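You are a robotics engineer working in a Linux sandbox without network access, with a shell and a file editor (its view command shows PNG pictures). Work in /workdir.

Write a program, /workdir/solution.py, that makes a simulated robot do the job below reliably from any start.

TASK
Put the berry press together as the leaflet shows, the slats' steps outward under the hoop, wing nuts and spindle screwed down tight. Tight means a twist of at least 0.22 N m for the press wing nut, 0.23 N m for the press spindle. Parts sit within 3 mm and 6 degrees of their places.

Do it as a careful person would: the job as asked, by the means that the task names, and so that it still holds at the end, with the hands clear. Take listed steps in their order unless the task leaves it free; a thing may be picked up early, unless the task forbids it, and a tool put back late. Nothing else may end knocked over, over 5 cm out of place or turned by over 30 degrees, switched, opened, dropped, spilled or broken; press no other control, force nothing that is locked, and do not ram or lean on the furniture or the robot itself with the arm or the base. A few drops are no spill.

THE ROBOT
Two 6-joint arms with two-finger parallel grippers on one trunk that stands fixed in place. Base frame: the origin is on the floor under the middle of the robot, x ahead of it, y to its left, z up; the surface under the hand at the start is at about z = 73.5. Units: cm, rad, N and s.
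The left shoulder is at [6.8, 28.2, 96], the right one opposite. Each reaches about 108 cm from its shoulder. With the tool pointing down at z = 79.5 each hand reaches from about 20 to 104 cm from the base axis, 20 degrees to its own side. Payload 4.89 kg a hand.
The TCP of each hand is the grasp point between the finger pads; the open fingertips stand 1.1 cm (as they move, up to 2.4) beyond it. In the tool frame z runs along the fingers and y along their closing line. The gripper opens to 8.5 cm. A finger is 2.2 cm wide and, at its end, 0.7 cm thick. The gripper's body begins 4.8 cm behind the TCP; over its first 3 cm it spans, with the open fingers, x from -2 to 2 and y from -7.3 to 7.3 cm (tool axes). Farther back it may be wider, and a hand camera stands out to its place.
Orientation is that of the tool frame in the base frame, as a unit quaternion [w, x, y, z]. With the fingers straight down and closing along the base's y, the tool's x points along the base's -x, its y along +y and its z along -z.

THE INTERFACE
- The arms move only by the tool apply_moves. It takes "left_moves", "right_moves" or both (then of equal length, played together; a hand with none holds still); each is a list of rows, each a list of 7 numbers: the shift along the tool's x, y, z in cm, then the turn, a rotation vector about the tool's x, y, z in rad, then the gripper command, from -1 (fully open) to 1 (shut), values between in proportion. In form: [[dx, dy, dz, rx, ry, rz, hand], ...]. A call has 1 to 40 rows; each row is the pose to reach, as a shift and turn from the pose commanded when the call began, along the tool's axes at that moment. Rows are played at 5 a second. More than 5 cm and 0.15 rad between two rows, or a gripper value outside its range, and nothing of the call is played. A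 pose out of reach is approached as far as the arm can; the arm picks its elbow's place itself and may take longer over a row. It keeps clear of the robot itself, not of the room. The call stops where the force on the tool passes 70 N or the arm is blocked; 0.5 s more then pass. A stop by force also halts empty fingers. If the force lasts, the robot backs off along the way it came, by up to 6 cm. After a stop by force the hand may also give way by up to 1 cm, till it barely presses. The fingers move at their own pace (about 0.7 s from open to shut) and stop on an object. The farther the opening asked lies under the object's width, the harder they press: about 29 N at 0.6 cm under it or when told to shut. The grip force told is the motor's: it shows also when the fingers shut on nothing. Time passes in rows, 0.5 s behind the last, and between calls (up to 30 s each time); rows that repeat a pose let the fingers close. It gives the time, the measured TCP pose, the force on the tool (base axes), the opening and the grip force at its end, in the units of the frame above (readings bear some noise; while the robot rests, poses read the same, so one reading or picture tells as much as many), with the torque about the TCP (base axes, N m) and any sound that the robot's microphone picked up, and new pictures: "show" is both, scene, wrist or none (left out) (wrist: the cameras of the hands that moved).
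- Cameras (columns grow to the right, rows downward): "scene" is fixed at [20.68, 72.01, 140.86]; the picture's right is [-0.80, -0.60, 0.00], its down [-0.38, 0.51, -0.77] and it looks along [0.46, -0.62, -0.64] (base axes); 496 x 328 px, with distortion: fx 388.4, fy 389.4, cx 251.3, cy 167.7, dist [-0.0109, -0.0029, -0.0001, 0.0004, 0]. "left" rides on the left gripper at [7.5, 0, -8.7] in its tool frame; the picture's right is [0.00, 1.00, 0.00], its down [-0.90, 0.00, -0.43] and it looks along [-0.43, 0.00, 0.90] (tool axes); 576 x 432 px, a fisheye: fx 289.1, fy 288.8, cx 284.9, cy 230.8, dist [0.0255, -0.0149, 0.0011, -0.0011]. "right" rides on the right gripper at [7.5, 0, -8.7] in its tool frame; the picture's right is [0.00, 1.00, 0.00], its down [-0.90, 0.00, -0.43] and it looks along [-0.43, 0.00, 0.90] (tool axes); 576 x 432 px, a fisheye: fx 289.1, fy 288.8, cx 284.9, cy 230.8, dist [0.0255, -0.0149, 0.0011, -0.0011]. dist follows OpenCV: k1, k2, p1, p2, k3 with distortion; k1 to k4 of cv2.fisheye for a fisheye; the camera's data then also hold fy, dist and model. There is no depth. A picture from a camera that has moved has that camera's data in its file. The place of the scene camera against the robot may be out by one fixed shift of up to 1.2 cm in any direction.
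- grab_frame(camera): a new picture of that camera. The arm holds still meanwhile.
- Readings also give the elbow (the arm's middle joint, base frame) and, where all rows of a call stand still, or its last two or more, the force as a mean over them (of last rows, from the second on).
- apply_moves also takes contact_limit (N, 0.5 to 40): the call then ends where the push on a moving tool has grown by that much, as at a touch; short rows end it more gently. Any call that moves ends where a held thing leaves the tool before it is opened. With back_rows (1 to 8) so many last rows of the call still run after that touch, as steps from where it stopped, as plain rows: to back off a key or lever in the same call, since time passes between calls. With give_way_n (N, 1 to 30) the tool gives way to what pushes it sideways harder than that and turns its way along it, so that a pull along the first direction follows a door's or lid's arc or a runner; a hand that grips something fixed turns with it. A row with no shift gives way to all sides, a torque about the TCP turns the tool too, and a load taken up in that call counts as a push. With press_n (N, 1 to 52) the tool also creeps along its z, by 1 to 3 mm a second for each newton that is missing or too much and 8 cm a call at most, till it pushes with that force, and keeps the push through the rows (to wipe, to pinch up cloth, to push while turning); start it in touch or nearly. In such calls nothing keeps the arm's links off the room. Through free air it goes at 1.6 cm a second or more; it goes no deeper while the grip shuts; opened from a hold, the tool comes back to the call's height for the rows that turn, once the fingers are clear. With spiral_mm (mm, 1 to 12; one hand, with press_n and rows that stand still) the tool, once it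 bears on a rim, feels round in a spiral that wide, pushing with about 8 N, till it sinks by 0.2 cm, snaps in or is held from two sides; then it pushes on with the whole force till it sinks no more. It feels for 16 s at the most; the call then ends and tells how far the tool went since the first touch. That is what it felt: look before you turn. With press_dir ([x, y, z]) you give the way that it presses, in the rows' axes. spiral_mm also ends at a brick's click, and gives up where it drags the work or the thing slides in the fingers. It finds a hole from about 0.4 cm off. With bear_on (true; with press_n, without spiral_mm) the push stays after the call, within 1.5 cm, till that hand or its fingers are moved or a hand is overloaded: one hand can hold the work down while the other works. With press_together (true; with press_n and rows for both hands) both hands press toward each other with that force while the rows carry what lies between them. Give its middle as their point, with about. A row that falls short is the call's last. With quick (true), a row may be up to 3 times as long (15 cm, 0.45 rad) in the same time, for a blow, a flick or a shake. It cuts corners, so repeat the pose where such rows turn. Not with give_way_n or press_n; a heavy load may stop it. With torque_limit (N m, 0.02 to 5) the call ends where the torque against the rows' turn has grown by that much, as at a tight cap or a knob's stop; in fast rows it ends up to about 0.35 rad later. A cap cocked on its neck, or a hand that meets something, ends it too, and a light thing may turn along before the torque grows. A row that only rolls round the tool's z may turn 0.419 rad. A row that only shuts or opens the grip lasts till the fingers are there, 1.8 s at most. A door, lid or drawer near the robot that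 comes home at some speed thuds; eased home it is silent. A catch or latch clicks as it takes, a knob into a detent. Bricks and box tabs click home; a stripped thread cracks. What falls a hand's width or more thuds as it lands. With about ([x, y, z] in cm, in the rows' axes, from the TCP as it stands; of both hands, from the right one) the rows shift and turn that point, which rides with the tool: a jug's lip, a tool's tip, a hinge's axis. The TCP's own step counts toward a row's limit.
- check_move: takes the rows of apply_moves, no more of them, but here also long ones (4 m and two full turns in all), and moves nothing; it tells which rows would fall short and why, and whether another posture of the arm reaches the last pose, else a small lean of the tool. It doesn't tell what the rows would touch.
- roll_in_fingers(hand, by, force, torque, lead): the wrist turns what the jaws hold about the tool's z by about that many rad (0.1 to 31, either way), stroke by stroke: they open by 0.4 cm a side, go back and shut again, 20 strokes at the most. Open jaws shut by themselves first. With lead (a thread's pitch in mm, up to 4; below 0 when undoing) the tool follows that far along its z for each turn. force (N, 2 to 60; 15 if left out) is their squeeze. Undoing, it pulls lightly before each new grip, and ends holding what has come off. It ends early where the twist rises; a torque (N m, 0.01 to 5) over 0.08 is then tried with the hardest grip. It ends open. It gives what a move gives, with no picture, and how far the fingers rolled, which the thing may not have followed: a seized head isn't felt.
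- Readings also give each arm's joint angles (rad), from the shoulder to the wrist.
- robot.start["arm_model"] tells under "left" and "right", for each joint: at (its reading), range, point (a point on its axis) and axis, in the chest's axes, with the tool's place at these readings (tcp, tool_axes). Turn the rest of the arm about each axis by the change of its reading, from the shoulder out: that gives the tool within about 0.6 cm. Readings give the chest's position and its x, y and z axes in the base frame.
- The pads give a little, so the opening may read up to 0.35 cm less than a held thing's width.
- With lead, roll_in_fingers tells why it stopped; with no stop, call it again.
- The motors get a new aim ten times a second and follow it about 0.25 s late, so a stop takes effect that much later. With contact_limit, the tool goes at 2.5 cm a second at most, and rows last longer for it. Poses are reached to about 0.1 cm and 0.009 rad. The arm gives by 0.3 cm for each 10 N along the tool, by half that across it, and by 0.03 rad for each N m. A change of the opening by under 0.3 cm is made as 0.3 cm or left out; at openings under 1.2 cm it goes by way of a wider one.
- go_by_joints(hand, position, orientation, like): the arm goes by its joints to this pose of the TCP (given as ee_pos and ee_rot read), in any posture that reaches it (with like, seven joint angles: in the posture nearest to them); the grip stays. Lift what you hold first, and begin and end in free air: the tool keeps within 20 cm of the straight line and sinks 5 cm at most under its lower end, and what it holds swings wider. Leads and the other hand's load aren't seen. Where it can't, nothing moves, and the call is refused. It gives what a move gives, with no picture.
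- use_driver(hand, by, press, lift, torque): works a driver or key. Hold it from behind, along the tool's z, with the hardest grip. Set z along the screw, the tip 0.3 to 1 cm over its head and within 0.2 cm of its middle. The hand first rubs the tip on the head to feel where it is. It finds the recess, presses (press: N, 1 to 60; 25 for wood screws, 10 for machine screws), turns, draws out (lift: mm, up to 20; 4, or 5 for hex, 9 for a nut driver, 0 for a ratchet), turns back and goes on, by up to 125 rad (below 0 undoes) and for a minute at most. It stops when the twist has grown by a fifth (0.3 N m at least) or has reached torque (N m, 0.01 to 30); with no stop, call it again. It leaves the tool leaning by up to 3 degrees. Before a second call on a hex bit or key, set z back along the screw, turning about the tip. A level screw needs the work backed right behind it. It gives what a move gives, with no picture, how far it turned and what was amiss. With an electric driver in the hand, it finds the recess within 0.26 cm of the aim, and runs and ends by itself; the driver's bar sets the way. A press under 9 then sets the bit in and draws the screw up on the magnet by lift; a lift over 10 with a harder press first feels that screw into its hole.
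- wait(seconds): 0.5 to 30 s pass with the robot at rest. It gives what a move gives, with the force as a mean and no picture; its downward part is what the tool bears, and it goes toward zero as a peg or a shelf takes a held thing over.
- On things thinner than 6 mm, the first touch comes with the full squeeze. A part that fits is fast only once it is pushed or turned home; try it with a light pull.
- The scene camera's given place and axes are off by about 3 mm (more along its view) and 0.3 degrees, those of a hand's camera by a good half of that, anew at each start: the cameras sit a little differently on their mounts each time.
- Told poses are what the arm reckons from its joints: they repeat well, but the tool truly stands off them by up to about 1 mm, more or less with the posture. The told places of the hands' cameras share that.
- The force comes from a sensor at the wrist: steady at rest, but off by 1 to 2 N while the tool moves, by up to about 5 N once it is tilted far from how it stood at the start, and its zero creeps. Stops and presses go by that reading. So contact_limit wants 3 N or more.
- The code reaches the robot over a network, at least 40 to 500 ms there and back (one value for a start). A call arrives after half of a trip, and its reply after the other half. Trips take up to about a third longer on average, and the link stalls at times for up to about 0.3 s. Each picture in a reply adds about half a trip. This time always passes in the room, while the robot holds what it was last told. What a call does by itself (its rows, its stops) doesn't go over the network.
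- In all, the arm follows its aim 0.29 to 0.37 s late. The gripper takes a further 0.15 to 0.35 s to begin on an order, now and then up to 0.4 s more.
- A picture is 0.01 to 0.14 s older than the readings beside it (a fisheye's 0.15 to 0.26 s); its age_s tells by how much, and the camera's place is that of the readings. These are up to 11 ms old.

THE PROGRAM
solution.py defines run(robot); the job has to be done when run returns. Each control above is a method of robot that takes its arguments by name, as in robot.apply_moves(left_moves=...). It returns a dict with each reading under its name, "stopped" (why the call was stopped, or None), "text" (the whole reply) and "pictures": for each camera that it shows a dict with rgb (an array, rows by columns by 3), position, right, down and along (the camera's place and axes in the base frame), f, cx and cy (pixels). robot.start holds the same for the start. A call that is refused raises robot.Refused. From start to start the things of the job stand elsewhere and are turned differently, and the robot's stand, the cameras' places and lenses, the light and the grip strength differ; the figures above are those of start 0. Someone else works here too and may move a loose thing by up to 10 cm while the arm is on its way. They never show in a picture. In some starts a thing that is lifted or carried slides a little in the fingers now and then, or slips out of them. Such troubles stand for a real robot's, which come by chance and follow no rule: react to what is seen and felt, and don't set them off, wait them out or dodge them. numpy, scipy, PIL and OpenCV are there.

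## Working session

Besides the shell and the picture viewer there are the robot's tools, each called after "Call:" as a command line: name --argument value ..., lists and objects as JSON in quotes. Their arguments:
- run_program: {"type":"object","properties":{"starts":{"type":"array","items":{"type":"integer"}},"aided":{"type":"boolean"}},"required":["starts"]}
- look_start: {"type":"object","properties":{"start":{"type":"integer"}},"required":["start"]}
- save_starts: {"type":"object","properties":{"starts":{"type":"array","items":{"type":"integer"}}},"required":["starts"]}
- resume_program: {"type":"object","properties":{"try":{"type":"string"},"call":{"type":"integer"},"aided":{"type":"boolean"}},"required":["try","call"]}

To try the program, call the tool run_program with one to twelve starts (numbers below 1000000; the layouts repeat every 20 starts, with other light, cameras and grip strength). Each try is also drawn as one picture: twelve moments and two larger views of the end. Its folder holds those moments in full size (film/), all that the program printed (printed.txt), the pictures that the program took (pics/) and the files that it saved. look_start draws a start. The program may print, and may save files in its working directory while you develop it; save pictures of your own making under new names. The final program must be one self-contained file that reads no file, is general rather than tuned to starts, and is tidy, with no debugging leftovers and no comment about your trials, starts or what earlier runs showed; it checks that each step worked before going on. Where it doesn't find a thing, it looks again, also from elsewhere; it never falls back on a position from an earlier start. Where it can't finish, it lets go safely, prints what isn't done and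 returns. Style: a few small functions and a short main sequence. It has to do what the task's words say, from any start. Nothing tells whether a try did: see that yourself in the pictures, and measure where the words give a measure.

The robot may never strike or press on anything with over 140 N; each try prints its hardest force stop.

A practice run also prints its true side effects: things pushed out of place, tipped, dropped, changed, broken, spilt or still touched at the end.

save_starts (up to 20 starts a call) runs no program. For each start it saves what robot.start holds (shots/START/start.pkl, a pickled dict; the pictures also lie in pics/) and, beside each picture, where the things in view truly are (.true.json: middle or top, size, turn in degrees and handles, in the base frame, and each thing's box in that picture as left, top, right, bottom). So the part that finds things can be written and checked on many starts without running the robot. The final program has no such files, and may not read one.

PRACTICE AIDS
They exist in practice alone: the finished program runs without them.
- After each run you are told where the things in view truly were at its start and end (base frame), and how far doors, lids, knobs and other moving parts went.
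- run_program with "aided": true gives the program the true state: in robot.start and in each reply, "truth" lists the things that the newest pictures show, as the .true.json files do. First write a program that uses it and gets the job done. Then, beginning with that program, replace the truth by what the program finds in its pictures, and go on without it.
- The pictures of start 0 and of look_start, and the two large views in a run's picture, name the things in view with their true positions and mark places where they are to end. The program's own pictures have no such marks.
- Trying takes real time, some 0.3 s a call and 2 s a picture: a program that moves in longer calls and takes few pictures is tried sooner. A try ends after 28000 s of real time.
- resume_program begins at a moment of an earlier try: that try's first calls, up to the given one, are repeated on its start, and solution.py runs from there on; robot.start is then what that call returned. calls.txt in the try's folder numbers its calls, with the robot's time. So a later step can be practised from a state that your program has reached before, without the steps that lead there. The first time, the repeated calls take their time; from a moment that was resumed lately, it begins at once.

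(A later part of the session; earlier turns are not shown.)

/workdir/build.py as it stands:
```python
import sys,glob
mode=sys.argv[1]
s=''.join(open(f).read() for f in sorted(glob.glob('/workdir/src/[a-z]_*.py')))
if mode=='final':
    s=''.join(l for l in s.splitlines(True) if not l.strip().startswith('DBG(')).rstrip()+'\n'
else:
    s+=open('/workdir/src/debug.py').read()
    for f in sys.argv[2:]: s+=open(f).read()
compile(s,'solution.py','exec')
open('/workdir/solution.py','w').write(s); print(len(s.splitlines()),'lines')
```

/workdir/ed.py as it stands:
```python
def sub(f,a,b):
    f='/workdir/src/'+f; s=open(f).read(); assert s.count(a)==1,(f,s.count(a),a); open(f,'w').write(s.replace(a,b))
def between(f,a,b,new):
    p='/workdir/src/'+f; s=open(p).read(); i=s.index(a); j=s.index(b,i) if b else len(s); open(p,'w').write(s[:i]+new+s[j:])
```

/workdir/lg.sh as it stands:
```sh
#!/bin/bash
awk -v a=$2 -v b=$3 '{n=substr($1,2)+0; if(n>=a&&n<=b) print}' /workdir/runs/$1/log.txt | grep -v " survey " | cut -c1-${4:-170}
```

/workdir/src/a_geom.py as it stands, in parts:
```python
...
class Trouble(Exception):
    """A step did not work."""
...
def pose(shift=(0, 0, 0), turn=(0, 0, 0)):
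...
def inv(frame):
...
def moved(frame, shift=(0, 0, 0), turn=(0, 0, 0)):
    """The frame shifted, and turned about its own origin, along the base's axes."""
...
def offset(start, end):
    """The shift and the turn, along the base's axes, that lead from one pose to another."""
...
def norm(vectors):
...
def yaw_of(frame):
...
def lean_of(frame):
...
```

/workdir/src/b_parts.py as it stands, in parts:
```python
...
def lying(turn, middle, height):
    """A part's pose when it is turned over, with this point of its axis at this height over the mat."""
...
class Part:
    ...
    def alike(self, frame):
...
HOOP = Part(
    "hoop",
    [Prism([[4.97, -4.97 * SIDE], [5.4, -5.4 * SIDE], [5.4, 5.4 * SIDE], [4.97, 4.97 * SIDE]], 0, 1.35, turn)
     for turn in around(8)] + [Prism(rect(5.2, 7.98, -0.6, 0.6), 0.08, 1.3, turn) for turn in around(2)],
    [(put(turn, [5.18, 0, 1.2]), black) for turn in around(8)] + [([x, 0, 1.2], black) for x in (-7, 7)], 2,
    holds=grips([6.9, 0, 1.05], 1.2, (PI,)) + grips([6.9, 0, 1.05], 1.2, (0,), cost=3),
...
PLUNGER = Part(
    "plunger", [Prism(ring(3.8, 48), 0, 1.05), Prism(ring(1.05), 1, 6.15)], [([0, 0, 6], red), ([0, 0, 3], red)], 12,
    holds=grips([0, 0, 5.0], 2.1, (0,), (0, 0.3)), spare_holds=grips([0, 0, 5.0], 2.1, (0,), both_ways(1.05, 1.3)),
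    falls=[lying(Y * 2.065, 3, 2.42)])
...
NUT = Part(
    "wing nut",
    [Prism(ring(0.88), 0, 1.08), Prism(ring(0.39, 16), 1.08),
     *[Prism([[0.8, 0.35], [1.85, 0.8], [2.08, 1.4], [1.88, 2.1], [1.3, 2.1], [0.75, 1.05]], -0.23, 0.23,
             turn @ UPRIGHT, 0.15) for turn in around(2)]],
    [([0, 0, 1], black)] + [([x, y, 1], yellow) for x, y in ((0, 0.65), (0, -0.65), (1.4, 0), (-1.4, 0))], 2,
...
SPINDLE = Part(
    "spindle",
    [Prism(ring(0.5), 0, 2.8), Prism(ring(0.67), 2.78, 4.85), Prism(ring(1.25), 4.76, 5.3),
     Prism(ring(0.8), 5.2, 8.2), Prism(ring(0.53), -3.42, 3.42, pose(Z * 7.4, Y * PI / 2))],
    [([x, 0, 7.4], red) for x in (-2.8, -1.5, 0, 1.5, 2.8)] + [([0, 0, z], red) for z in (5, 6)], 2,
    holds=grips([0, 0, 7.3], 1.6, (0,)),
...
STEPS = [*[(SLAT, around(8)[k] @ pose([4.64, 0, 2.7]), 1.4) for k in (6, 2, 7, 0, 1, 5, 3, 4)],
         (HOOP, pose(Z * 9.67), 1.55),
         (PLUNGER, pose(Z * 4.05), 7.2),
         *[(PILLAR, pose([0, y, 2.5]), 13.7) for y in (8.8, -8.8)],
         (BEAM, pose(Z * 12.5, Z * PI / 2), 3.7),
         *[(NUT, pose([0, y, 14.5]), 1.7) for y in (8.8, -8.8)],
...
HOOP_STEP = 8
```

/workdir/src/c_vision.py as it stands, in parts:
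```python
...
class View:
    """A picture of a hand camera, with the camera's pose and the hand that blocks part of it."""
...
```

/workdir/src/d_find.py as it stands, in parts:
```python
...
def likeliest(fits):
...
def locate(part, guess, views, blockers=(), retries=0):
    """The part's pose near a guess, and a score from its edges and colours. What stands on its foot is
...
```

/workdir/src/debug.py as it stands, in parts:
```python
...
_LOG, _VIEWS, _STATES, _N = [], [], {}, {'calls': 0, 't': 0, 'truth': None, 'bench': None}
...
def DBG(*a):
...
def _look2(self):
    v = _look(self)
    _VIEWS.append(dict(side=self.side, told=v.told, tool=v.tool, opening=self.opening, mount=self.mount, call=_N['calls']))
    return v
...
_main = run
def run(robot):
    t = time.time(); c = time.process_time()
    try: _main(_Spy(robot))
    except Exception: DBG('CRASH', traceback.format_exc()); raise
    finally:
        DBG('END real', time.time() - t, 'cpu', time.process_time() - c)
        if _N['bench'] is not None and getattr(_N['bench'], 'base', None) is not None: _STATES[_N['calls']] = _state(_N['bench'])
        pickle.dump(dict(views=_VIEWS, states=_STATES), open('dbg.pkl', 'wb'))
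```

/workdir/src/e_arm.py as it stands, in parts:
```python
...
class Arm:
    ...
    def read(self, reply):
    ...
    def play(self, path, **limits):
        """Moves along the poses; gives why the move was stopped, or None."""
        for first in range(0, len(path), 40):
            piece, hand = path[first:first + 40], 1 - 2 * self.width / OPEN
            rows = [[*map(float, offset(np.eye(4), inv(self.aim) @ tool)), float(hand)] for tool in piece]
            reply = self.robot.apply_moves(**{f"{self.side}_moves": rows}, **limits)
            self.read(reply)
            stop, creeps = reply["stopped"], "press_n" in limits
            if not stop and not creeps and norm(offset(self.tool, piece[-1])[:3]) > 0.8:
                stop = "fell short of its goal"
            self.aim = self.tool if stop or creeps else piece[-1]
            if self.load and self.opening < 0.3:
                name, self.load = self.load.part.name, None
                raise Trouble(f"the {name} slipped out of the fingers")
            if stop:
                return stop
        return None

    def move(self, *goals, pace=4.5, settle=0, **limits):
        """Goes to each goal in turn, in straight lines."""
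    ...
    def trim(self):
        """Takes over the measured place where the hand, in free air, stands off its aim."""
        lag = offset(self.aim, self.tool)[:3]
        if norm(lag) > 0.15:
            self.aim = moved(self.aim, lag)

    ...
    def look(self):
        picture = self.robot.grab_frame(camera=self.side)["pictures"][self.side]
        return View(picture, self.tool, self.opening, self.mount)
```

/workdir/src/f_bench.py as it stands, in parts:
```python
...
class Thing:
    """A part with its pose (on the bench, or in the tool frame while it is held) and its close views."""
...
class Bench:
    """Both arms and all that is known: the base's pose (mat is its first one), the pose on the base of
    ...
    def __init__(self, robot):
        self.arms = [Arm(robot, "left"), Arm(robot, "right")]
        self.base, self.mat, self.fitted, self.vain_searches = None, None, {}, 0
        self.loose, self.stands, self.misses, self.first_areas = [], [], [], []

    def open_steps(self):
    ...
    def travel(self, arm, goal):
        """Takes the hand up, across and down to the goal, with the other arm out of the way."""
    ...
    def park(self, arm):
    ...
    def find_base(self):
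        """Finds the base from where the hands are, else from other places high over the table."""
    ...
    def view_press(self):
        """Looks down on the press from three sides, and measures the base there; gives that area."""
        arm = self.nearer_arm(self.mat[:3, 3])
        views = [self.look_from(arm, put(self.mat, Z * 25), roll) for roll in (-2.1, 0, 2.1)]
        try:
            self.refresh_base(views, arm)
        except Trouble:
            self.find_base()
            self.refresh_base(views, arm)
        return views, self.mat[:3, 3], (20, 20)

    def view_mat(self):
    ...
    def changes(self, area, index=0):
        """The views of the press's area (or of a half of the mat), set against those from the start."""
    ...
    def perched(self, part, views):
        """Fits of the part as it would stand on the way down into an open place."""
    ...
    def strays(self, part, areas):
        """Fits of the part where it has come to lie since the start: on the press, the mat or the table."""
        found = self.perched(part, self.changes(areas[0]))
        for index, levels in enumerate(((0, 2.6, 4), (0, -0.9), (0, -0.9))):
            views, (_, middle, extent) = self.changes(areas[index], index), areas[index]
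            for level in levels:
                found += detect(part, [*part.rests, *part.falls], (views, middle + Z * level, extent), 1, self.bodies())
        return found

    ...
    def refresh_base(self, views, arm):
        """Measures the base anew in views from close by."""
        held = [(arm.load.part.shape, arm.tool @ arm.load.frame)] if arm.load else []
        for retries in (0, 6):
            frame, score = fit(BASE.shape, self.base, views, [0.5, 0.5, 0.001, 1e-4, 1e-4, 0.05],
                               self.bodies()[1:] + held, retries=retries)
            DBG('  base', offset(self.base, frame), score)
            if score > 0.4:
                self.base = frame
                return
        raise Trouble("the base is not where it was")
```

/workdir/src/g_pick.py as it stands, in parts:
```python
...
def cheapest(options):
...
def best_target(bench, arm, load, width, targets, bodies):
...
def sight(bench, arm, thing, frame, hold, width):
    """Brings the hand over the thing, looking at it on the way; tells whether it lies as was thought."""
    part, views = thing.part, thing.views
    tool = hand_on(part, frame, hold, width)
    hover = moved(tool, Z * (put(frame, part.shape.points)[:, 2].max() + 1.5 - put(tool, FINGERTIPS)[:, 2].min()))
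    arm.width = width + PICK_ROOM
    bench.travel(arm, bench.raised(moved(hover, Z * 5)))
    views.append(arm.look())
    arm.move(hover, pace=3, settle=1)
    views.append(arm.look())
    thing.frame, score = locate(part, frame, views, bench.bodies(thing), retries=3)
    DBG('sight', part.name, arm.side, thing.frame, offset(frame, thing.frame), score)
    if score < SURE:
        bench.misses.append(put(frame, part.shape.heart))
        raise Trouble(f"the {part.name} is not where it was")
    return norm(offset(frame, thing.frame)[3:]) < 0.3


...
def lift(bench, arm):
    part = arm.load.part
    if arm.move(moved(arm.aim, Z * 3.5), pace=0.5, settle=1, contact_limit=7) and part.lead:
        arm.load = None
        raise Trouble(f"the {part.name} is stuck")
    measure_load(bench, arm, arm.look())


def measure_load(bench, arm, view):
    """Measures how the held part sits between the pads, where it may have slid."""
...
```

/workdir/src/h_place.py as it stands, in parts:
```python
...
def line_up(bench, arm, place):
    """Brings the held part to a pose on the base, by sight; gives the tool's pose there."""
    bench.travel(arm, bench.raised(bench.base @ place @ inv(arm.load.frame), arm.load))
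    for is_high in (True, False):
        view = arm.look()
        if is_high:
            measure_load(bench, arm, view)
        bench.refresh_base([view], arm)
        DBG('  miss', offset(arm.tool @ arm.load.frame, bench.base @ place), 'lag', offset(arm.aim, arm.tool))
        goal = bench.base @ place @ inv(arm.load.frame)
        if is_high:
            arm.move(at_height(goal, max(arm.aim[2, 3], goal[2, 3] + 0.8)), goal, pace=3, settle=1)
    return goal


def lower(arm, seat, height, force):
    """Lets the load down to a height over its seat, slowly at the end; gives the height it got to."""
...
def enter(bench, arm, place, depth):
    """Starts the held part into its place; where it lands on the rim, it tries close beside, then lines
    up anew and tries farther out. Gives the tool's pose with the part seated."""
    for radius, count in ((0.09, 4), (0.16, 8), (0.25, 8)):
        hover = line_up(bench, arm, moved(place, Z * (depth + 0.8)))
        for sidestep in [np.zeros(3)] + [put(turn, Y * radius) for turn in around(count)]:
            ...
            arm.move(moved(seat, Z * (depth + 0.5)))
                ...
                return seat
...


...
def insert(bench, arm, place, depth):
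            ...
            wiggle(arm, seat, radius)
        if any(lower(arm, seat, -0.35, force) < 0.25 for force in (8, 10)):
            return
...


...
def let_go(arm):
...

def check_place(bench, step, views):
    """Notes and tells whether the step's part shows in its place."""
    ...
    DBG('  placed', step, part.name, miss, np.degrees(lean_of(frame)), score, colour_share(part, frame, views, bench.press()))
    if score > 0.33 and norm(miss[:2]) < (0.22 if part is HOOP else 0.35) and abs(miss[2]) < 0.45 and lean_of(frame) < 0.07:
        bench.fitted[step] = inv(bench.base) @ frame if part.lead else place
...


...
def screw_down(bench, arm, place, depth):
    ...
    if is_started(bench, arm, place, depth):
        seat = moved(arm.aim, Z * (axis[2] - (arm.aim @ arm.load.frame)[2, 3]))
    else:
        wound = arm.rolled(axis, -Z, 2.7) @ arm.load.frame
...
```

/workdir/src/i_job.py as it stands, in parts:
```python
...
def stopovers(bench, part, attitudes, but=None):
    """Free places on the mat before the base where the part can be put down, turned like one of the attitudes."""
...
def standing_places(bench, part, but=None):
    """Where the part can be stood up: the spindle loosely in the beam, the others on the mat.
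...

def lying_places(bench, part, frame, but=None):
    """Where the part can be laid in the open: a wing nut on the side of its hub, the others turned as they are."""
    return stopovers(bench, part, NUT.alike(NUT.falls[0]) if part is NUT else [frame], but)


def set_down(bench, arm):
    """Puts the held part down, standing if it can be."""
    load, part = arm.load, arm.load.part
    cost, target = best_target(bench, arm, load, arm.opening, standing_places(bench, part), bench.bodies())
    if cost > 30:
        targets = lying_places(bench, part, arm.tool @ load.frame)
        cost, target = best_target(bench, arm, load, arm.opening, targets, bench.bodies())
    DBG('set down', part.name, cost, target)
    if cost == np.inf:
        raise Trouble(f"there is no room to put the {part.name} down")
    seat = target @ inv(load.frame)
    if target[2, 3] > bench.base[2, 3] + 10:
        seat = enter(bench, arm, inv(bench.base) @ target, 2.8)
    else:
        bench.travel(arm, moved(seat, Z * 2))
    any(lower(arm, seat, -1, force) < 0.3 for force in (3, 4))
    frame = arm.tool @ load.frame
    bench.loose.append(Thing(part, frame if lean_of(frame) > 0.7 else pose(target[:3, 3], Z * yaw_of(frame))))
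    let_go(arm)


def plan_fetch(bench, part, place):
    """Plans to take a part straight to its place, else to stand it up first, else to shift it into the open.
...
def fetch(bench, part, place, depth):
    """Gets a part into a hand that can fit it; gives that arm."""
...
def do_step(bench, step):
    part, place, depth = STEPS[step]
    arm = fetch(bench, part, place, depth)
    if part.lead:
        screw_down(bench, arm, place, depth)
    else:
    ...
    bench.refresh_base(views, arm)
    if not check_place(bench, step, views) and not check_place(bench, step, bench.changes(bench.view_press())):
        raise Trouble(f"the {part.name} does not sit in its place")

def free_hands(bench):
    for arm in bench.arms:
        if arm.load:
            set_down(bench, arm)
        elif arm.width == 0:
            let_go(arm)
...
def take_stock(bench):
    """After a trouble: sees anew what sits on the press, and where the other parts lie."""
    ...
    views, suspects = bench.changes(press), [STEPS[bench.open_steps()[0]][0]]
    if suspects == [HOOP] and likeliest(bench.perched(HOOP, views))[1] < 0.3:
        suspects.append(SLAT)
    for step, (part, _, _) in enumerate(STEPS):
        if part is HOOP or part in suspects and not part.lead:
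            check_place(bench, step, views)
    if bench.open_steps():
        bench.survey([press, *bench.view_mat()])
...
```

```bash
cd /workdir && ./lg.sh 037_start22 520 562 170; echo;  ./lg.sh 037_start15 495 560 170 | head -40; grep -h "held" runs/037*/log.txt | awk '{print $NF, $(NF-1)}' | sort -n | awk '{k=int($1*5)/5; n[k]++; if(!(k in m)||$2<m[k])m[k]=$2; s[k]+=$2} END{for(k in n) print k,n[k],m[k],s[k]/n[k]}' | sort -n
```

```text
c520 v127 lowered [0.01 0. 1.64]d[0.2 0. 0.2] [-1.2 -0.1 2.3] [0.01 -0.16 0.01]
c522 v127 lowered [-0.02 -0.02 1.64]d[-0.1 0.1 -0.3] [-1.5 -0.1 2.8] [0. -0.17 0.]
c524 v128 slip? [0.14 -0.01 0.01]d[-0. 4. -0.2] 0.37
c524 v128 held [0. -0.01 0.]d[-0. -0. -0.] 0.32 1.76
c524 v128 base [0.02 -0.01 -0.]d[-0. 0. 0.] 0.76
c524 v128 miss [0.05 -0.05 -0.82]d[0.1 -0.1 0.3] lag [-0.02 0.03 0.02]d[-0.1 0.1 -0.3]
c526 v129 base [-0.02 0.01 0.]d[-0. 0. -0.] 0.75
c526 v129 miss [0.02 -0.06 0.01]d[0.1 -0.1 -0.3] lag [-0.04 0.07 -0.01]d[-0.1 0.1 0.3]
c528 v129 lowered [-0.02 0.05 1.63]d[-0.1 0.1 0.3] [-1.7 -0.6 3.5] [0.09 -0.22 0.01]
c530 v129 lowered [-0.04 0.04 1.62]d[0. -0.6 -0.2] [-1.6 -0.7 2.6] [0.07 -0.21 0.]
c532 v129 lowered [0.07 -0.04 1.62]d[-0.1 0.1 -0.2] [-1.3 0.3 2.2] [-0.04 -0.17 0.02]
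c534 v129 lowered [-0.06 0.03 1.64]d[-0.1 0.1 0.3] [-1.6 0.4 2.5] [-0.06 -0.22 0.01]
c536 v129 lowered [0.01 -0.05 1.63]d[0.4 -0.1 -0.2] [-1.1 0.2 2.5] [-0.03 -0.12 0.02]
c538 v129 lowered [0.02 0.04 1.63]d[-0.1 0.1 0.3] [-1.2 0.3 2.2] [-0.04 -0.17 0.02]
c540 v129 lowered [-0.01 -0.06 1.62]d[-0.1 0.1 -0.2] [-1.9 -0.3 2.8] [0.05 -0.26 0.]
c542 v129 lowered [-0.08 0.07 1.61]d[0.2 -0.1 0.3] [-1.2 -0.5 2.6] [0.09 -0.13 0.01]
c544 v129 lowered [0.11 -0.02 1.62]d[-0.1 0.1 -0.2] [-1. -0.2 2.2] [0.04 -0.14 0.01]
c546 v130 slip? [0.64 -0.02 0.15]d[-0. -2.5 -0.1] 0.37
c546 v130 held [0.64 -0.02 0.15]d[-0. -2.5 -0.1] 0.37 1.76
c546 v130 base [0.01 0.02 -0.]d[-0. 0. 0.1] 0.79
c546 v130 miss [-0.55 0.03 -0.58]d[-0. -2.7 0.2] lag [-0.07 0.01 -0.08]d[-0.1 0.1 -0.2]
c548 v131 base [-0.01 -0.02 0.]d[-0. -0. -0.] 0.75
c548 v131 miss [0.04 -0.01 0.03]d[0.1 0.3 0.1] lag [-0.07 -0. -0.04]d[-0.1 -0.3 -0.2]
c550 v131 lowered [-0.09 -0.01 1.38]d[-0.1 -0.2 -0.1] [-1. 0.4 2.8] [-0.04 -0.06 -0.01]
c552 v131 lowered [0.05 -0. 1.42]d[-0.1 -0.2 -0.1] [-0.9 -0.2 2.5] [0.03 -0.1 0.01]
c554 v131 lowered [-0.03 -0.02 1.15]d[0.2 0.1 0.4] [-1.7 0. 2.2] [-0.03 -0.22 0.02]
c555 v131 lowered [-0.04 -0.01 0.91]d[0.2 0.1 0.4] [-1.5 -0.1 2.5] [-0.01 -0.1 -0.01]
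c556 v131 stroke 0.20 0.20 [4.1 -4.7 1.] [-0.03 -0.28 -0.01] 1.67
c560 v131 TROUBLE the fingers missed the wing nut

c495 v107 twist 0.38 -1.16 1.68
c498 v108 base [-0.06 -0.03 -0.]d[0. -0. 0.] 0.65
c498 v108 placed 14 wing nut [0.03 0. -0.] 0.02 0.74 1.00
c498 v108 PLAN spindle 17.53 False right [0. 1.56 5.82]r[90. 51.6 180.] 2.50
c503 v110 sight spindle right [62.41 -34.15 76.43]r[-36. 22.8 100.8] [-0.3 0.22 -0.1]d[1.6 3.5 5.3] 0.61
c506 v110 gripped [0.02 -0.01 0.65]d[-0.2 -0.6 0.] 4.28 [2.3 1.4 2.9]
c506 v110 TROUBLE the fingers missed the spindle
c513 v113 base [-0.06 0.03 -0.]d[-0. -0. -0.2] 0.80
c513 v113 placed 8 hoop [0.01 -0.11 -0.1] 0.36 0.60 1.00
c526 v119 strays spindle [0.57, 0.33, 0.29, 0.27, 0.07]
c526 v119 at spindle [4.66 -38.7 2.23]r[-37.4 19.2 102.1] 0.47
c526 v119 PLAN spindle 17.48 False right [0. -1.56 5.82]r[-90. 51.6 180.] 2.50
c530 v121 sight spindle right [62.4 -34.21 76.55]r[143. -21.9 -101.6] [-0.07 0.11 0.04]d[1.3 2.4 1.7] 0.58
c534 v121 gripped [-0.19 0.07 0.43]d[0.1 0.5 0.5] 2.60 [2. 1. 1.6]
c536 v122 slip? [-0.2 0. 0.26]d[-0. -4.8 0.] 0.30
c536 v122 held [-0. 0. -0.]d[-0. -0. 0.] 0.30 2.60
c536 v122 set down spindle 3.29 [58.53 4.46 86.79]r[-68.6 0. -0.]
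c538 v123 slip? [-0.24 0.01 0.32]d[-0. -3.3 -0.] 0.40
c538 v123 held [-0. 0. 0.]d[-0. -0. -0.] 0.34 2.60
c538 v123 base [0.14 0.01 0.]d[0. -0. -0.] 0.72
c538 v123 miss [0.24 -0.08 -1.77]d[-0.3 -0.5 -0.1] lag [-0.05 0.05 0.04]d[0.3 0.5 0.1]
c540 v124 base [-0.03 -0.01 -0.]d[0. 0. -0.1] 0.71
c540 v124 miss [0.07 -0.1 -0.02]d[-0.3 -0.5 -0.3] lag [-0.05 0.06 0.03]d[0.3 0.5 0.1]
c542 v124 lowered [-0.18 0.08 2.99]d[0.2 0.4 0.2] [1.7 1.2 0.6] [-0.11 0.15 -0.17]
c544 v124 lowered [0.04 0. 3.03]d[0. -0.1 0.2] [1.8 0.5 0.6] [-0.06 0.2 -0.1]
c546 v124 lowered [-0.05 -0. 3.]d[-0.1 -0.1 -0.2] [1.7 0.7 0.3] [-0.08 0.13 -0.13]
c548 v124 lowered [0.03 -0.03 3.02]d[-0. -0.1 -0.3] [1.7 0.8 -0.2] [-0.05 0.09 -0.15]
c550 v124 lowered [-0.04 0.01 3.03]d[-0.1 -0.1 0.3] [1.9 0.5 0.] [-0.08 0.09 -0.16]
c552 v125 slip? [-0.32 -0. 0.39]d[0. -4.5 -0.] 0.45
c552 v125 held [-0.32 -0. 0.39]d[0. -4.5 -0.] 0.45 2.60
c552 v125 base [0. 0.02 -0.]d[0. -0. 0.1] 0.70
c552 v125 miss [-0.45 -0.15 -1.68]d[-1.7 3.7 -0.2] lag [0.04 -0.03 -0.06]d[0.1 0.4 0.3]
c554 v126 base [0.02 -0.02 0.]d[0. -0. -0.1] 0.66
c554 v126 miss [0.04 0.03 0.07]d[0.1 -0.4 -0.1] lag [0.02 -0.04 -0.06]d[-0.1 0.4 0.1]
c556 v126 lowered [-0.02 -0.04 2.99]d[-0. 0.3 0.2] [2. 0.7 0.7] [-0.06 0.16 -0.11]
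c558 v126 lowered [-0.03 0.02 3.01]d[0.3 -0.2 -0.4] [1.1 0.9 -0.7] [-0.08 0.06 -0.18]
c560 v126 lowered [0.05 0.06 2.99]d[0. 0.1 0.2] [1.2 0.4 0.1] [-0.03 0.11 -0.12]
0 4 measured 0
0.4 1 0.43 0.43
0.6 1 0.29 0.29
1 223 0.57 0.743453
1.2 23 0.40 0.552609
1.6 21 0.32 0.565238
1.8 23 0.29 0.595217
2 27 0.50 0.647037
2.2 31 0.52 0.597742
2.4 54 0.34 0.456667
2.6 44 0.30 0.480682
2.8 38 0.59 0.658421
3.2 6 0.65 0.71
3.4 14 0.64 0.703571
```

```bash
cd /workdir && ls runs/037_start11; cat truths.py | head -20; grep -h "placed 8 hoop" runs/037*/log.txt | awk '{$2="";print}' | sort -u -k5 | head -60 | cut -c1-70 | paste - - ; grep -h "placed 9" runs/037*/log.txt | cut -c1-80
```

```text
calls.txt
calls_log.txt
dbg.pkl
film.png
log.txt
printed.txt
solution.py
import json,pickle
def truth(i):
    T={}
    for c in ['scene','right','left']:
        for t in json.load(open(f'shots/{i}/pics/000_{c}.true.json'))['things']:
            T[(t['name'],tuple(t.get('centre',t.get('top',[]))))]=t
    return list(T.values())
if __name__=='__main__':
  for i in range(20):
    d=pickle.load(open(f'shots/{i}/start.pkl','rb'))
    print('==',i,d['left_ee_pos'],d['right_ee_pos'],d['chest position'],d['chest axes'][0],d['pictures']['scene']['position'])
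    T=truth(i)
    sl=[t for t in T if t['name']=='basket slat']
    print('  slats',len(sl),sl[0]['size'],sl[0]['foot_top_z'],[(t['centre'][0],t['centre'][1],int(t['yaw'])) for t in sl])
    if i<6:
      for t in T:
        if t['name']!='basket slat': print('  ',*[v for k,v in t.items() if k!='box'])
c746  placed 8 hoop [-0. -0.04 -0.03] 0.66 0.51 0.83	c234  placed 8 hoop [-0. -0.09 -0.05] 0.79 0.60 1.00
c764  placed 8 hoop [-0. 0.03 -0.14] 0.87 0.44 0.76	c656  placed 8 hoop [-0. 0.03 -0.16] 1.07 0.41 0.72
c471  placed 8 hoop [-0.01 -0.03 -0.07] 0.20 0.49 0.81	c725  placed 8 hoop [-0.01 -0.05 -0.04] 0.52 0.45 0.75
c784  placed 8 hoop [-0.01 0.02 -0.14] 0.99 0.44 0.76	c688  placed 8 hoop [-0.01 0.03 -0.01] 0.73 0.44 0.75
c566  placed 8 hoop [-0.01 0.07 -0.18] 0.47 0.46 0.72	c459  placed 8 hoop [-0.02 -0.06 -0.03] 0.32 0.47 0.77
c246  placed 8 hoop [-0.02 0.09 -0.15] 0.31 0.52 0.79	c566  placed 8 hoop [-0.03 -0.06 -0.14] 0.36 0.60 0.95
c234  placed 8 hoop [-0.03 0.07 -0.18] 0.28 0.46 0.76	c374  placed 8 hoop [-0.05 0. -0.48] 1.95 0.01 0.02
c454  placed 8 hoop [-0.05 0. -0.49] 1.79 0.00 0.00	c474  placed 8 hoop [-0.05 0.02 -0.48] 1.91 0.00 0.00
c314  placed 8 hoop [-0.06 -0.02 -0.48] 1.66 0.00 0.00	c294  placed 8 hoop [-0.06 0.01 -0.45] 1.45 0.00 0.01
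c338  placed 8 hoop [-0.06 0.01 0.03] 0.34 0.49 0.82	c499  placed 8 hoop [-0.06 0.02 -0.02] 0.84 0.56 0.91
c354  placed 8 hoop [-0.06 0.02 -0.47] 1.29 0.00 0.01	c414  placed 8 hoop [-0.06 0.02 -0.49] 1.60 0.00 0.00
c514  placed 8 hoop [-0.07 0.01 -0.45] 1.78 0.00 0.00	c274  placed 8 hoop [-0.07 0.01 -0.54] 2.01 0.00 0.00
c494  placed 8 hoop [-0.07 0.02 -0.47] 1.54 0.00 0.00	c231  placed 8 hoop [-0.07 0.04 -0.02] 0.25 0.59 1.00
c434  placed 8 hoop [-0.08 0.03 -0.5] 2.54 0.00 0.01	c585  placed 8 hoop [-0.09 0. -0.08] 0.21 0.52 0.86
c123  placed 8 hoop [-0.1 0. -0.34] 1.38 0.00 0.00	c239  placed 8 hoop [-0.1 0.02 -0.06] 0.56 0.53 0.87
c569  placed 8 hoop [-0.12 0.23 -0.11] 2.07 0.46 0.76	c239  placed 8 hoop [-0.13 -0.14 -0.09] 0.96 0.56 1.00
c394  placed 8 hoop [-0.18 -0.58 -0.69] 1.71 0.00 0.00	c229  placed 8 hoop [-0.25 0.01 0.] 0.50 0.54 0.89
c235  placed 8 hoop [-0.26 0.01 0.02] 0.54 0.55 0.87	c241  placed 8 hoop [-0.26 0.01 0.03] 0.37 0.52 0.81
c636  placed 8 hoop [0. 0.01 -0.15] 1.17 0.42 0.72	c609  placed 8 hoop [0. 0.02 -0.06] 0.30 0.49 0.74
c824  placed 8 hoop [0. 0.02 -0.13] 1.01 0.45 0.77	c864  placed 8 hoop [0. 0.02 -0.13] 1.15 0.46 0.78
c744  placed 8 hoop [0. 0.03 -0.14] 1.34 0.41 0.72	c534  placed 8 hoop [0. 0.07 -0.16] 0.56 0.47 0.75
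c845  placed 8 hoop [0.01 -0.02 -0.04] 0.31 0.46 0.76	c699  placed 8 hoop [0.01 -0.04 -0.] 0.79 0.51 0.82
c513  placed 8 hoop [0.01 -0.11 -0.1] 0.36 0.60 1.00	c844  placed 8 hoop [0.01 0.02 -0.14] 1.45 0.40 0.69
c561  placed 8 hoop [0.01 0.03 -0.09] 0.96 0.58 0.96	c616  placed 8 hoop [0.01 0.03 -0.14] 1.08 0.42 0.73
c804  placed 8 hoop [0.01 0.03 -0.14] 1.19 0.42 0.72	c700  placed 8 hoop [0.01 0.03 -0.15] 0.92 0.43 0.75
c676  placed 8 hoop [0.02 0.02 -0.13] 1.38 0.44 0.77	c724  placed 8 hoop [0.02 0.04 -0.13] 1.09 0.40 0.70
c324  placed 8 hoop [0.03 0.16 -0.06] 1.12 0.52 0.84	c97  placed 8 hoop [0.04 0.13 -1.1] 0.69 0.00 0.00
c367  placed 8 hoop [0.05 0.16 -0.97] 1.41 0.01 0.02	c554  placed 8 hoop [0.06 -0.07 0.01] 0.43 0.54 0.85
c233  placed 8 hoop [0.06 0.01 0.04] 0.69 0.30 0.47	c230  placed 8 hoop [0.06 0.03 -0.1] 0.19 0.57 0.98
c283  placed 8 hoop [0.06 0.15 -1.02] 2.08 0.01 0.02	c540  placed 8 hoop [0.06 0.2 -1.24] 1.86 0.00 0.00
c246 v77 placed 9 plunger [-0.02 0.02 -0.2] 0.75 0.29 0.92
c278 v89 placed 9 plunger [0.01 -0.09 -0.09] 0.27 0.74 1.00
c258 v78 placed 9 plunger [0.03 -0.08 -0.06] 0.25 0.71 1.00
c259 v78 placed 9 plunger [-0.14 -0.07 -0.02] 0.06 0.65 1.00
c253 v78 placed 9 plunger [-0.1 -0.05 -0.05] 0.45 0.74 1.00
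c358 v109 placed 9 plunger [0.01 0.01 -0.01] 0.38 0.70 1.00
c250 v78 placed 9 plunger [-0. -0.09 -0.] 0.04 0.68 1.00
c294 v93 placed 9 plunger [-0.04 -0.11 -0.02] 0.29 0.71 1.00
c344 v98 placed 9 plunger [-0.01 -0.01 -0.02] 0.41 0.70 1.00
c471 v153 placed 9 plunger [0.04 0.03 -0.2] 1.01 0.36 1.00
c250 v78 placed 9 plunger [0.09 0.01 0.04] 0.21 0.75 1.00
```

```bash
cd /workdir && cp -r src /tmp/src_037 && cat > /tmp/e.py <<'EOF'
exec(open('/workdir/ed.py').read())
# 1 arm
sub('e_arm.py','''            if not stop and not creeps and norm(offset(self.tool, piece[-1])[:3]) > 0.8:
                stop = "fell short of its goal"
''','''            if not stop and "out of reach" in reply["text"] and norm(offset(self.tool, piece[-1])) > 0.5:
                stop = "fell short of its goal"
''')
sub('e_arm.py','''        """Takes over the measured place where the hand, in free air, stands off its aim."""
        lag = offset(self.aim, self.tool)[:3]
''','''        """Takes over the measured place where the hand, at rest in free air, stands off its aim."""
        if norm(offset(self.aim, self.tool)[:3]) > 0.15:
            self.play([self.aim] * 3)
        lag = offset(self.aim, self.tool)[:3]
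''')
sub('e_arm.py','''        picture = self.robot.grab_frame(camera=self.side)["pictures"][self.side]
        return View(picture, self.tool, self.opening, self.mount)
''','''        reply = self.robot.grab_frame(camera=self.side)
        DBG('LOOK', [k for k in reply]) if not hasattr(self, 'told') else None
        self.told = 1
        return View(reply["pictures"][self.side], self.tool, self.opening, self.mount)
''')
# bench
sub('f_bench.py','''        try:
            self.refresh_base(views, arm)
        except Trouble:
            self.find_base()
            self.refresh_base(views, arm)
''','''        if not self.refresh_base(views, arm):
            self.find_base()
            self.refresh_base(views, arm)
''')
sub('f_bench.py','''        """Measures the base anew in views from close by."""''','''        """Measures the base anew in views from close by; tells whether it shows there."""''')
sub('f_bench.py','''                self.base = frame
                return
        raise Trouble("the base is not where it was")
''','''                self.base = frame
                return True
        return False
''')
sub('f_bench.py','''        self.loose, self.stands, self.misses, self.first_areas = [], [], [], []''',
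'''        self.loose, self.stands, self.misses, self.first_areas, self.begun = [], [], [], [], set()''')
sub('f_bench.py','''enumerate(((0, 2.6, 4), (0, -0.9), (0, -0.9))):''','''enumerate(((0, 2.6, 4) + (14.5,) * (part is NUT), (0, -0.9), (0, -0.9))):''')
sub('h_place.py','''        bench.refresh_base([view], arm)
        DBG('  miss\'''','''        if not bench.refresh_base([view], arm) and not is_high:
            raise Trouble("the base is not where it was")
        DBG('  miss\'''')
# 2 insert
sub('h_place.py','''        if any(lower(arm, seat, -0.35, force) < 0.25 for force in (8, 10)):''',
'''        if any(lower(arm, seat, -0.35, force) < (0.75 if radius else 0.25) for force in (8, 10)):''')
# 3 check
sub('h_place.py','''def check_place(bench, step, views):''','''def check_place(bench, step, views, leeway=0.35):''')
sub('h_place.py','''    if score > 0.33 and norm(miss[:2]) < (0.22 if part is HOOP else 0.35) and abs(miss[2]) < 0.45 and lean_of(frame) < 0.07:''',
'''    shows = score > {HOOP: 0.15, PLUNGER: 0.48}.get(part, 0.33)
    if shows and norm(miss[:2]) < leeway and abs(miss[2]) < 0.45 and lean_of(frame) < 0.09:''')
sub('i_job.py','''    if not check_place(bench, step, views) and not check_place(bench, step, bench.changes(bench.view_press())):
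''','''    leeway = 0.22 if part is HOOP else 0.35
    if not (check_place(bench, step, views, leeway) or check_place(bench, step, bench.changes(bench.view_press()), leeway)):
        bench.begun.discard(step) if part is HOOP else None
''')
sub('i_job.py','''    arm = fetch(bench, part, place, depth)
''','''    arm = fetch(bench, part, place, depth)
    bench.begun.add(step)
''')
sub('i_job.py','''likeliest(bench.perched(HOOP, views))[1] < 0.3:''','''likeliest(bench.perched(HOOP, views))[1] < 0.15:''')
sub('i_job.py','''    for step, (part, _, _) in enumerate(STEPS):
        if part is HOOP or part in suspects and not part.lead:
            check_place(bench, step, views)
''','''    for step in sorted(bench.begun):
        if STEPS[step][0] in [HOOP, *suspects] and not STEPS[step][0].lead:
            check_place(bench, step, views, 0.3 if step == HOOP_STEP else 0.35)
''')
# 5 started branch
sub('h_place.py','''        seat = moved(arm.aim, Z * (axis[2] - (arm.aim @ arm.load.frame)[2, 3]))
''','''        held = arm.aim @ arm.load.frame
        seat = pose(axis, Z * yaw_of(held)) @ inv(arm.load.frame)
        DBG('  straighten', offset(held, seat @ arm.load.frame))
        arm.move(moved(seat, Z * (held[2, 3] - axis[2])), pace=0.2, settle=1)
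''')
sub('g_pick.py','''    thing.frame, score = locate(part, frame, views, bench.bodies(thing), retries=3)
''','''    if frame[2, 3] > bench.base[2, 3] + 8:
        bench.refresh_base(views[-2:], arm)
    thing.frame, score = locate(part, frame, views, bench.bodies(thing), retries=3)
''')
# 7 lift
sub('g_pick.py','''    part = arm.load.part
    if arm.move(moved(arm.aim, Z * 3.5), pace=0.5, settle=1, contact_limit=7) and part.lead:
        arm.load = None
        raise Trouble(f"the {part.name} is stuck")
    measure_load(bench, arm, arm.look())
''','''    """Lifts the gripped part; if it is stuck, or is about to slip out, it is left where it was."""
    part, start, opening = arm.load.part, arm.aim, arm.opening
    is_stuck = arm.move(moved(start, Z * 3.5), pace=0.5, settle=1, contact_limit=7) and part.lead
    if is_stuck or abs(arm.opening - opening) > 0.25:
        arm.move(start, pace=0.3, contact_limit=3)
        arm.load = None
        raise Trouble(f"the {part.name} does not come up well")
    measure_load(bench, arm, arm.look())
''')
# 8 run
between('i_job.py','def run(robot):',None,'''def run(robot):
    bench, tally = Bench(robot), []
    while bench.open_steps() and len(tally) < 20 and tally.count(len(bench.fitted)) < 6 and bench.vain_searches < 4:
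        try:
            take_stock(bench) if bench.first_areas else get_bearings(bench)
            for step in bench.open_steps():
                do_step(bench, step)
            check_place(bench, HOOP_STEP, bench.changes(bench.view_press()), 0.3)
        except (Trouble, robot.Refused) as trouble:
            print(f"Trouble: {trouble}")
            DBG('TROUBLE', trouble)
        tally.append(len(bench.fitted))
    try:
        free_hands(bench)
        for arm in bench.arms:
            bench.park(arm)
    except (Trouble, robot.Refused) as trouble:
        print(f"Trouble: {trouble}")
    missing = [STEPS[step][0].name for step in bench.open_steps()]
    print(f"Not fitted: {', '.join(missing)}." if missing else "The press is put together.")
''')
# set_down
between('i_job.py','def lying_places(','def plan_fetch(','''def lying_places(bench, part, frame, but=None):
    """Where the part can be laid in the open: a wing nut or the spindle on its side, the others turned as they are."""
    return stopovers(bench, part, part.alike(part.falls[0]) if part.lead else [frame], but)


def set_down(bench, arm, lying_cost=30):
    """Puts the held part down, standing unless that is so much more awkward than lying."""
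    load, part, bodies = arm.load, arm.load.part, bench.bodies()
    cost, target = best_target(bench, arm, load, arm.opening, standing_places(bench, part), bodies)
    if cost > lying_cost:
        other, flat = best_target(bench, arm, load, arm.opening, lying_places(bench, part, arm.tool @ load.frame), bodies)
        cost, target = cheapest([(cost, target), (other + lying_cost, flat)])
    DBG('set down', part.name, cost, target)
    if cost == np.inf:
        raise Trouble(f"there is no room to put the {part.name} down")
    seat = target @ inv(load.frame)
    if target[2, 3] > bench.base[2, 3] + 10:
        seat = enter(bench, arm, inv(bench.base) @ target, 2.8)
    else:
        bench.travel(arm, moved(seat, Z * 2))
    any(lower(arm, seat, -1, force) < 0.3 for force in (3, 4))
    frame = arm.tool @ load.frame
    bench.loose.append(Thing(part, frame if lean_of(frame) > 0.7 else pose(target[:3, 3], Z * yaw_of(frame))))
    let_go(arm)


''')
sub('i_job.py','''        if arm.load:
            set_down(bench, arm)
''','''        if arm.load:
            set_down(bench, arm, -20 if arm.load.part is SPINDLE else 30)
''')
sub('h_place.py','''    for radius, count in ((0.09, 4), (0.16, 8), (0.25, 8)):
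''','''    rings = ((0.3, 6), (0.55, 10)) if arm.load.part is SPINDLE else ((0.09, 4), (0.16, 8), (0.25, 8))
    for radius, count in rings:
''')
# debug: truth with views
sub('debug.py',"mount=self.mount, call=_N['calls']))","mount=self.mount, call=_N['calls'], truth=_N['truth']))")
EOF
python3 /tmp/e.py
cat > /tmp/h_spindle.py <<'EOF'

_SKIP = set()
_open = Bench.open_steps
Bench.open_steps = lambda self: [s for s in _open(self) if s not in _SKIP]
_gb = get_bearings
def get_bearings(bench):
    _gb(bench); _SKIP.update([*range(10), 14])
EOF
cp /tmp/h_spindle.py /workdir/h_spindle.py; python3 build.py dev h_spindle.py
```

```text
1413 lines
```

```bash
cd /workdir && python3 - <<'EOF'
exec(open('/workdir/ed.py').read())
sub('i_job.py','bench.begun.discard(step) if part is HOOP else None','bench.begun.remove(step)')
EOF
python3 build.py dev h_spindle.py
```

```text
1413 lines
```

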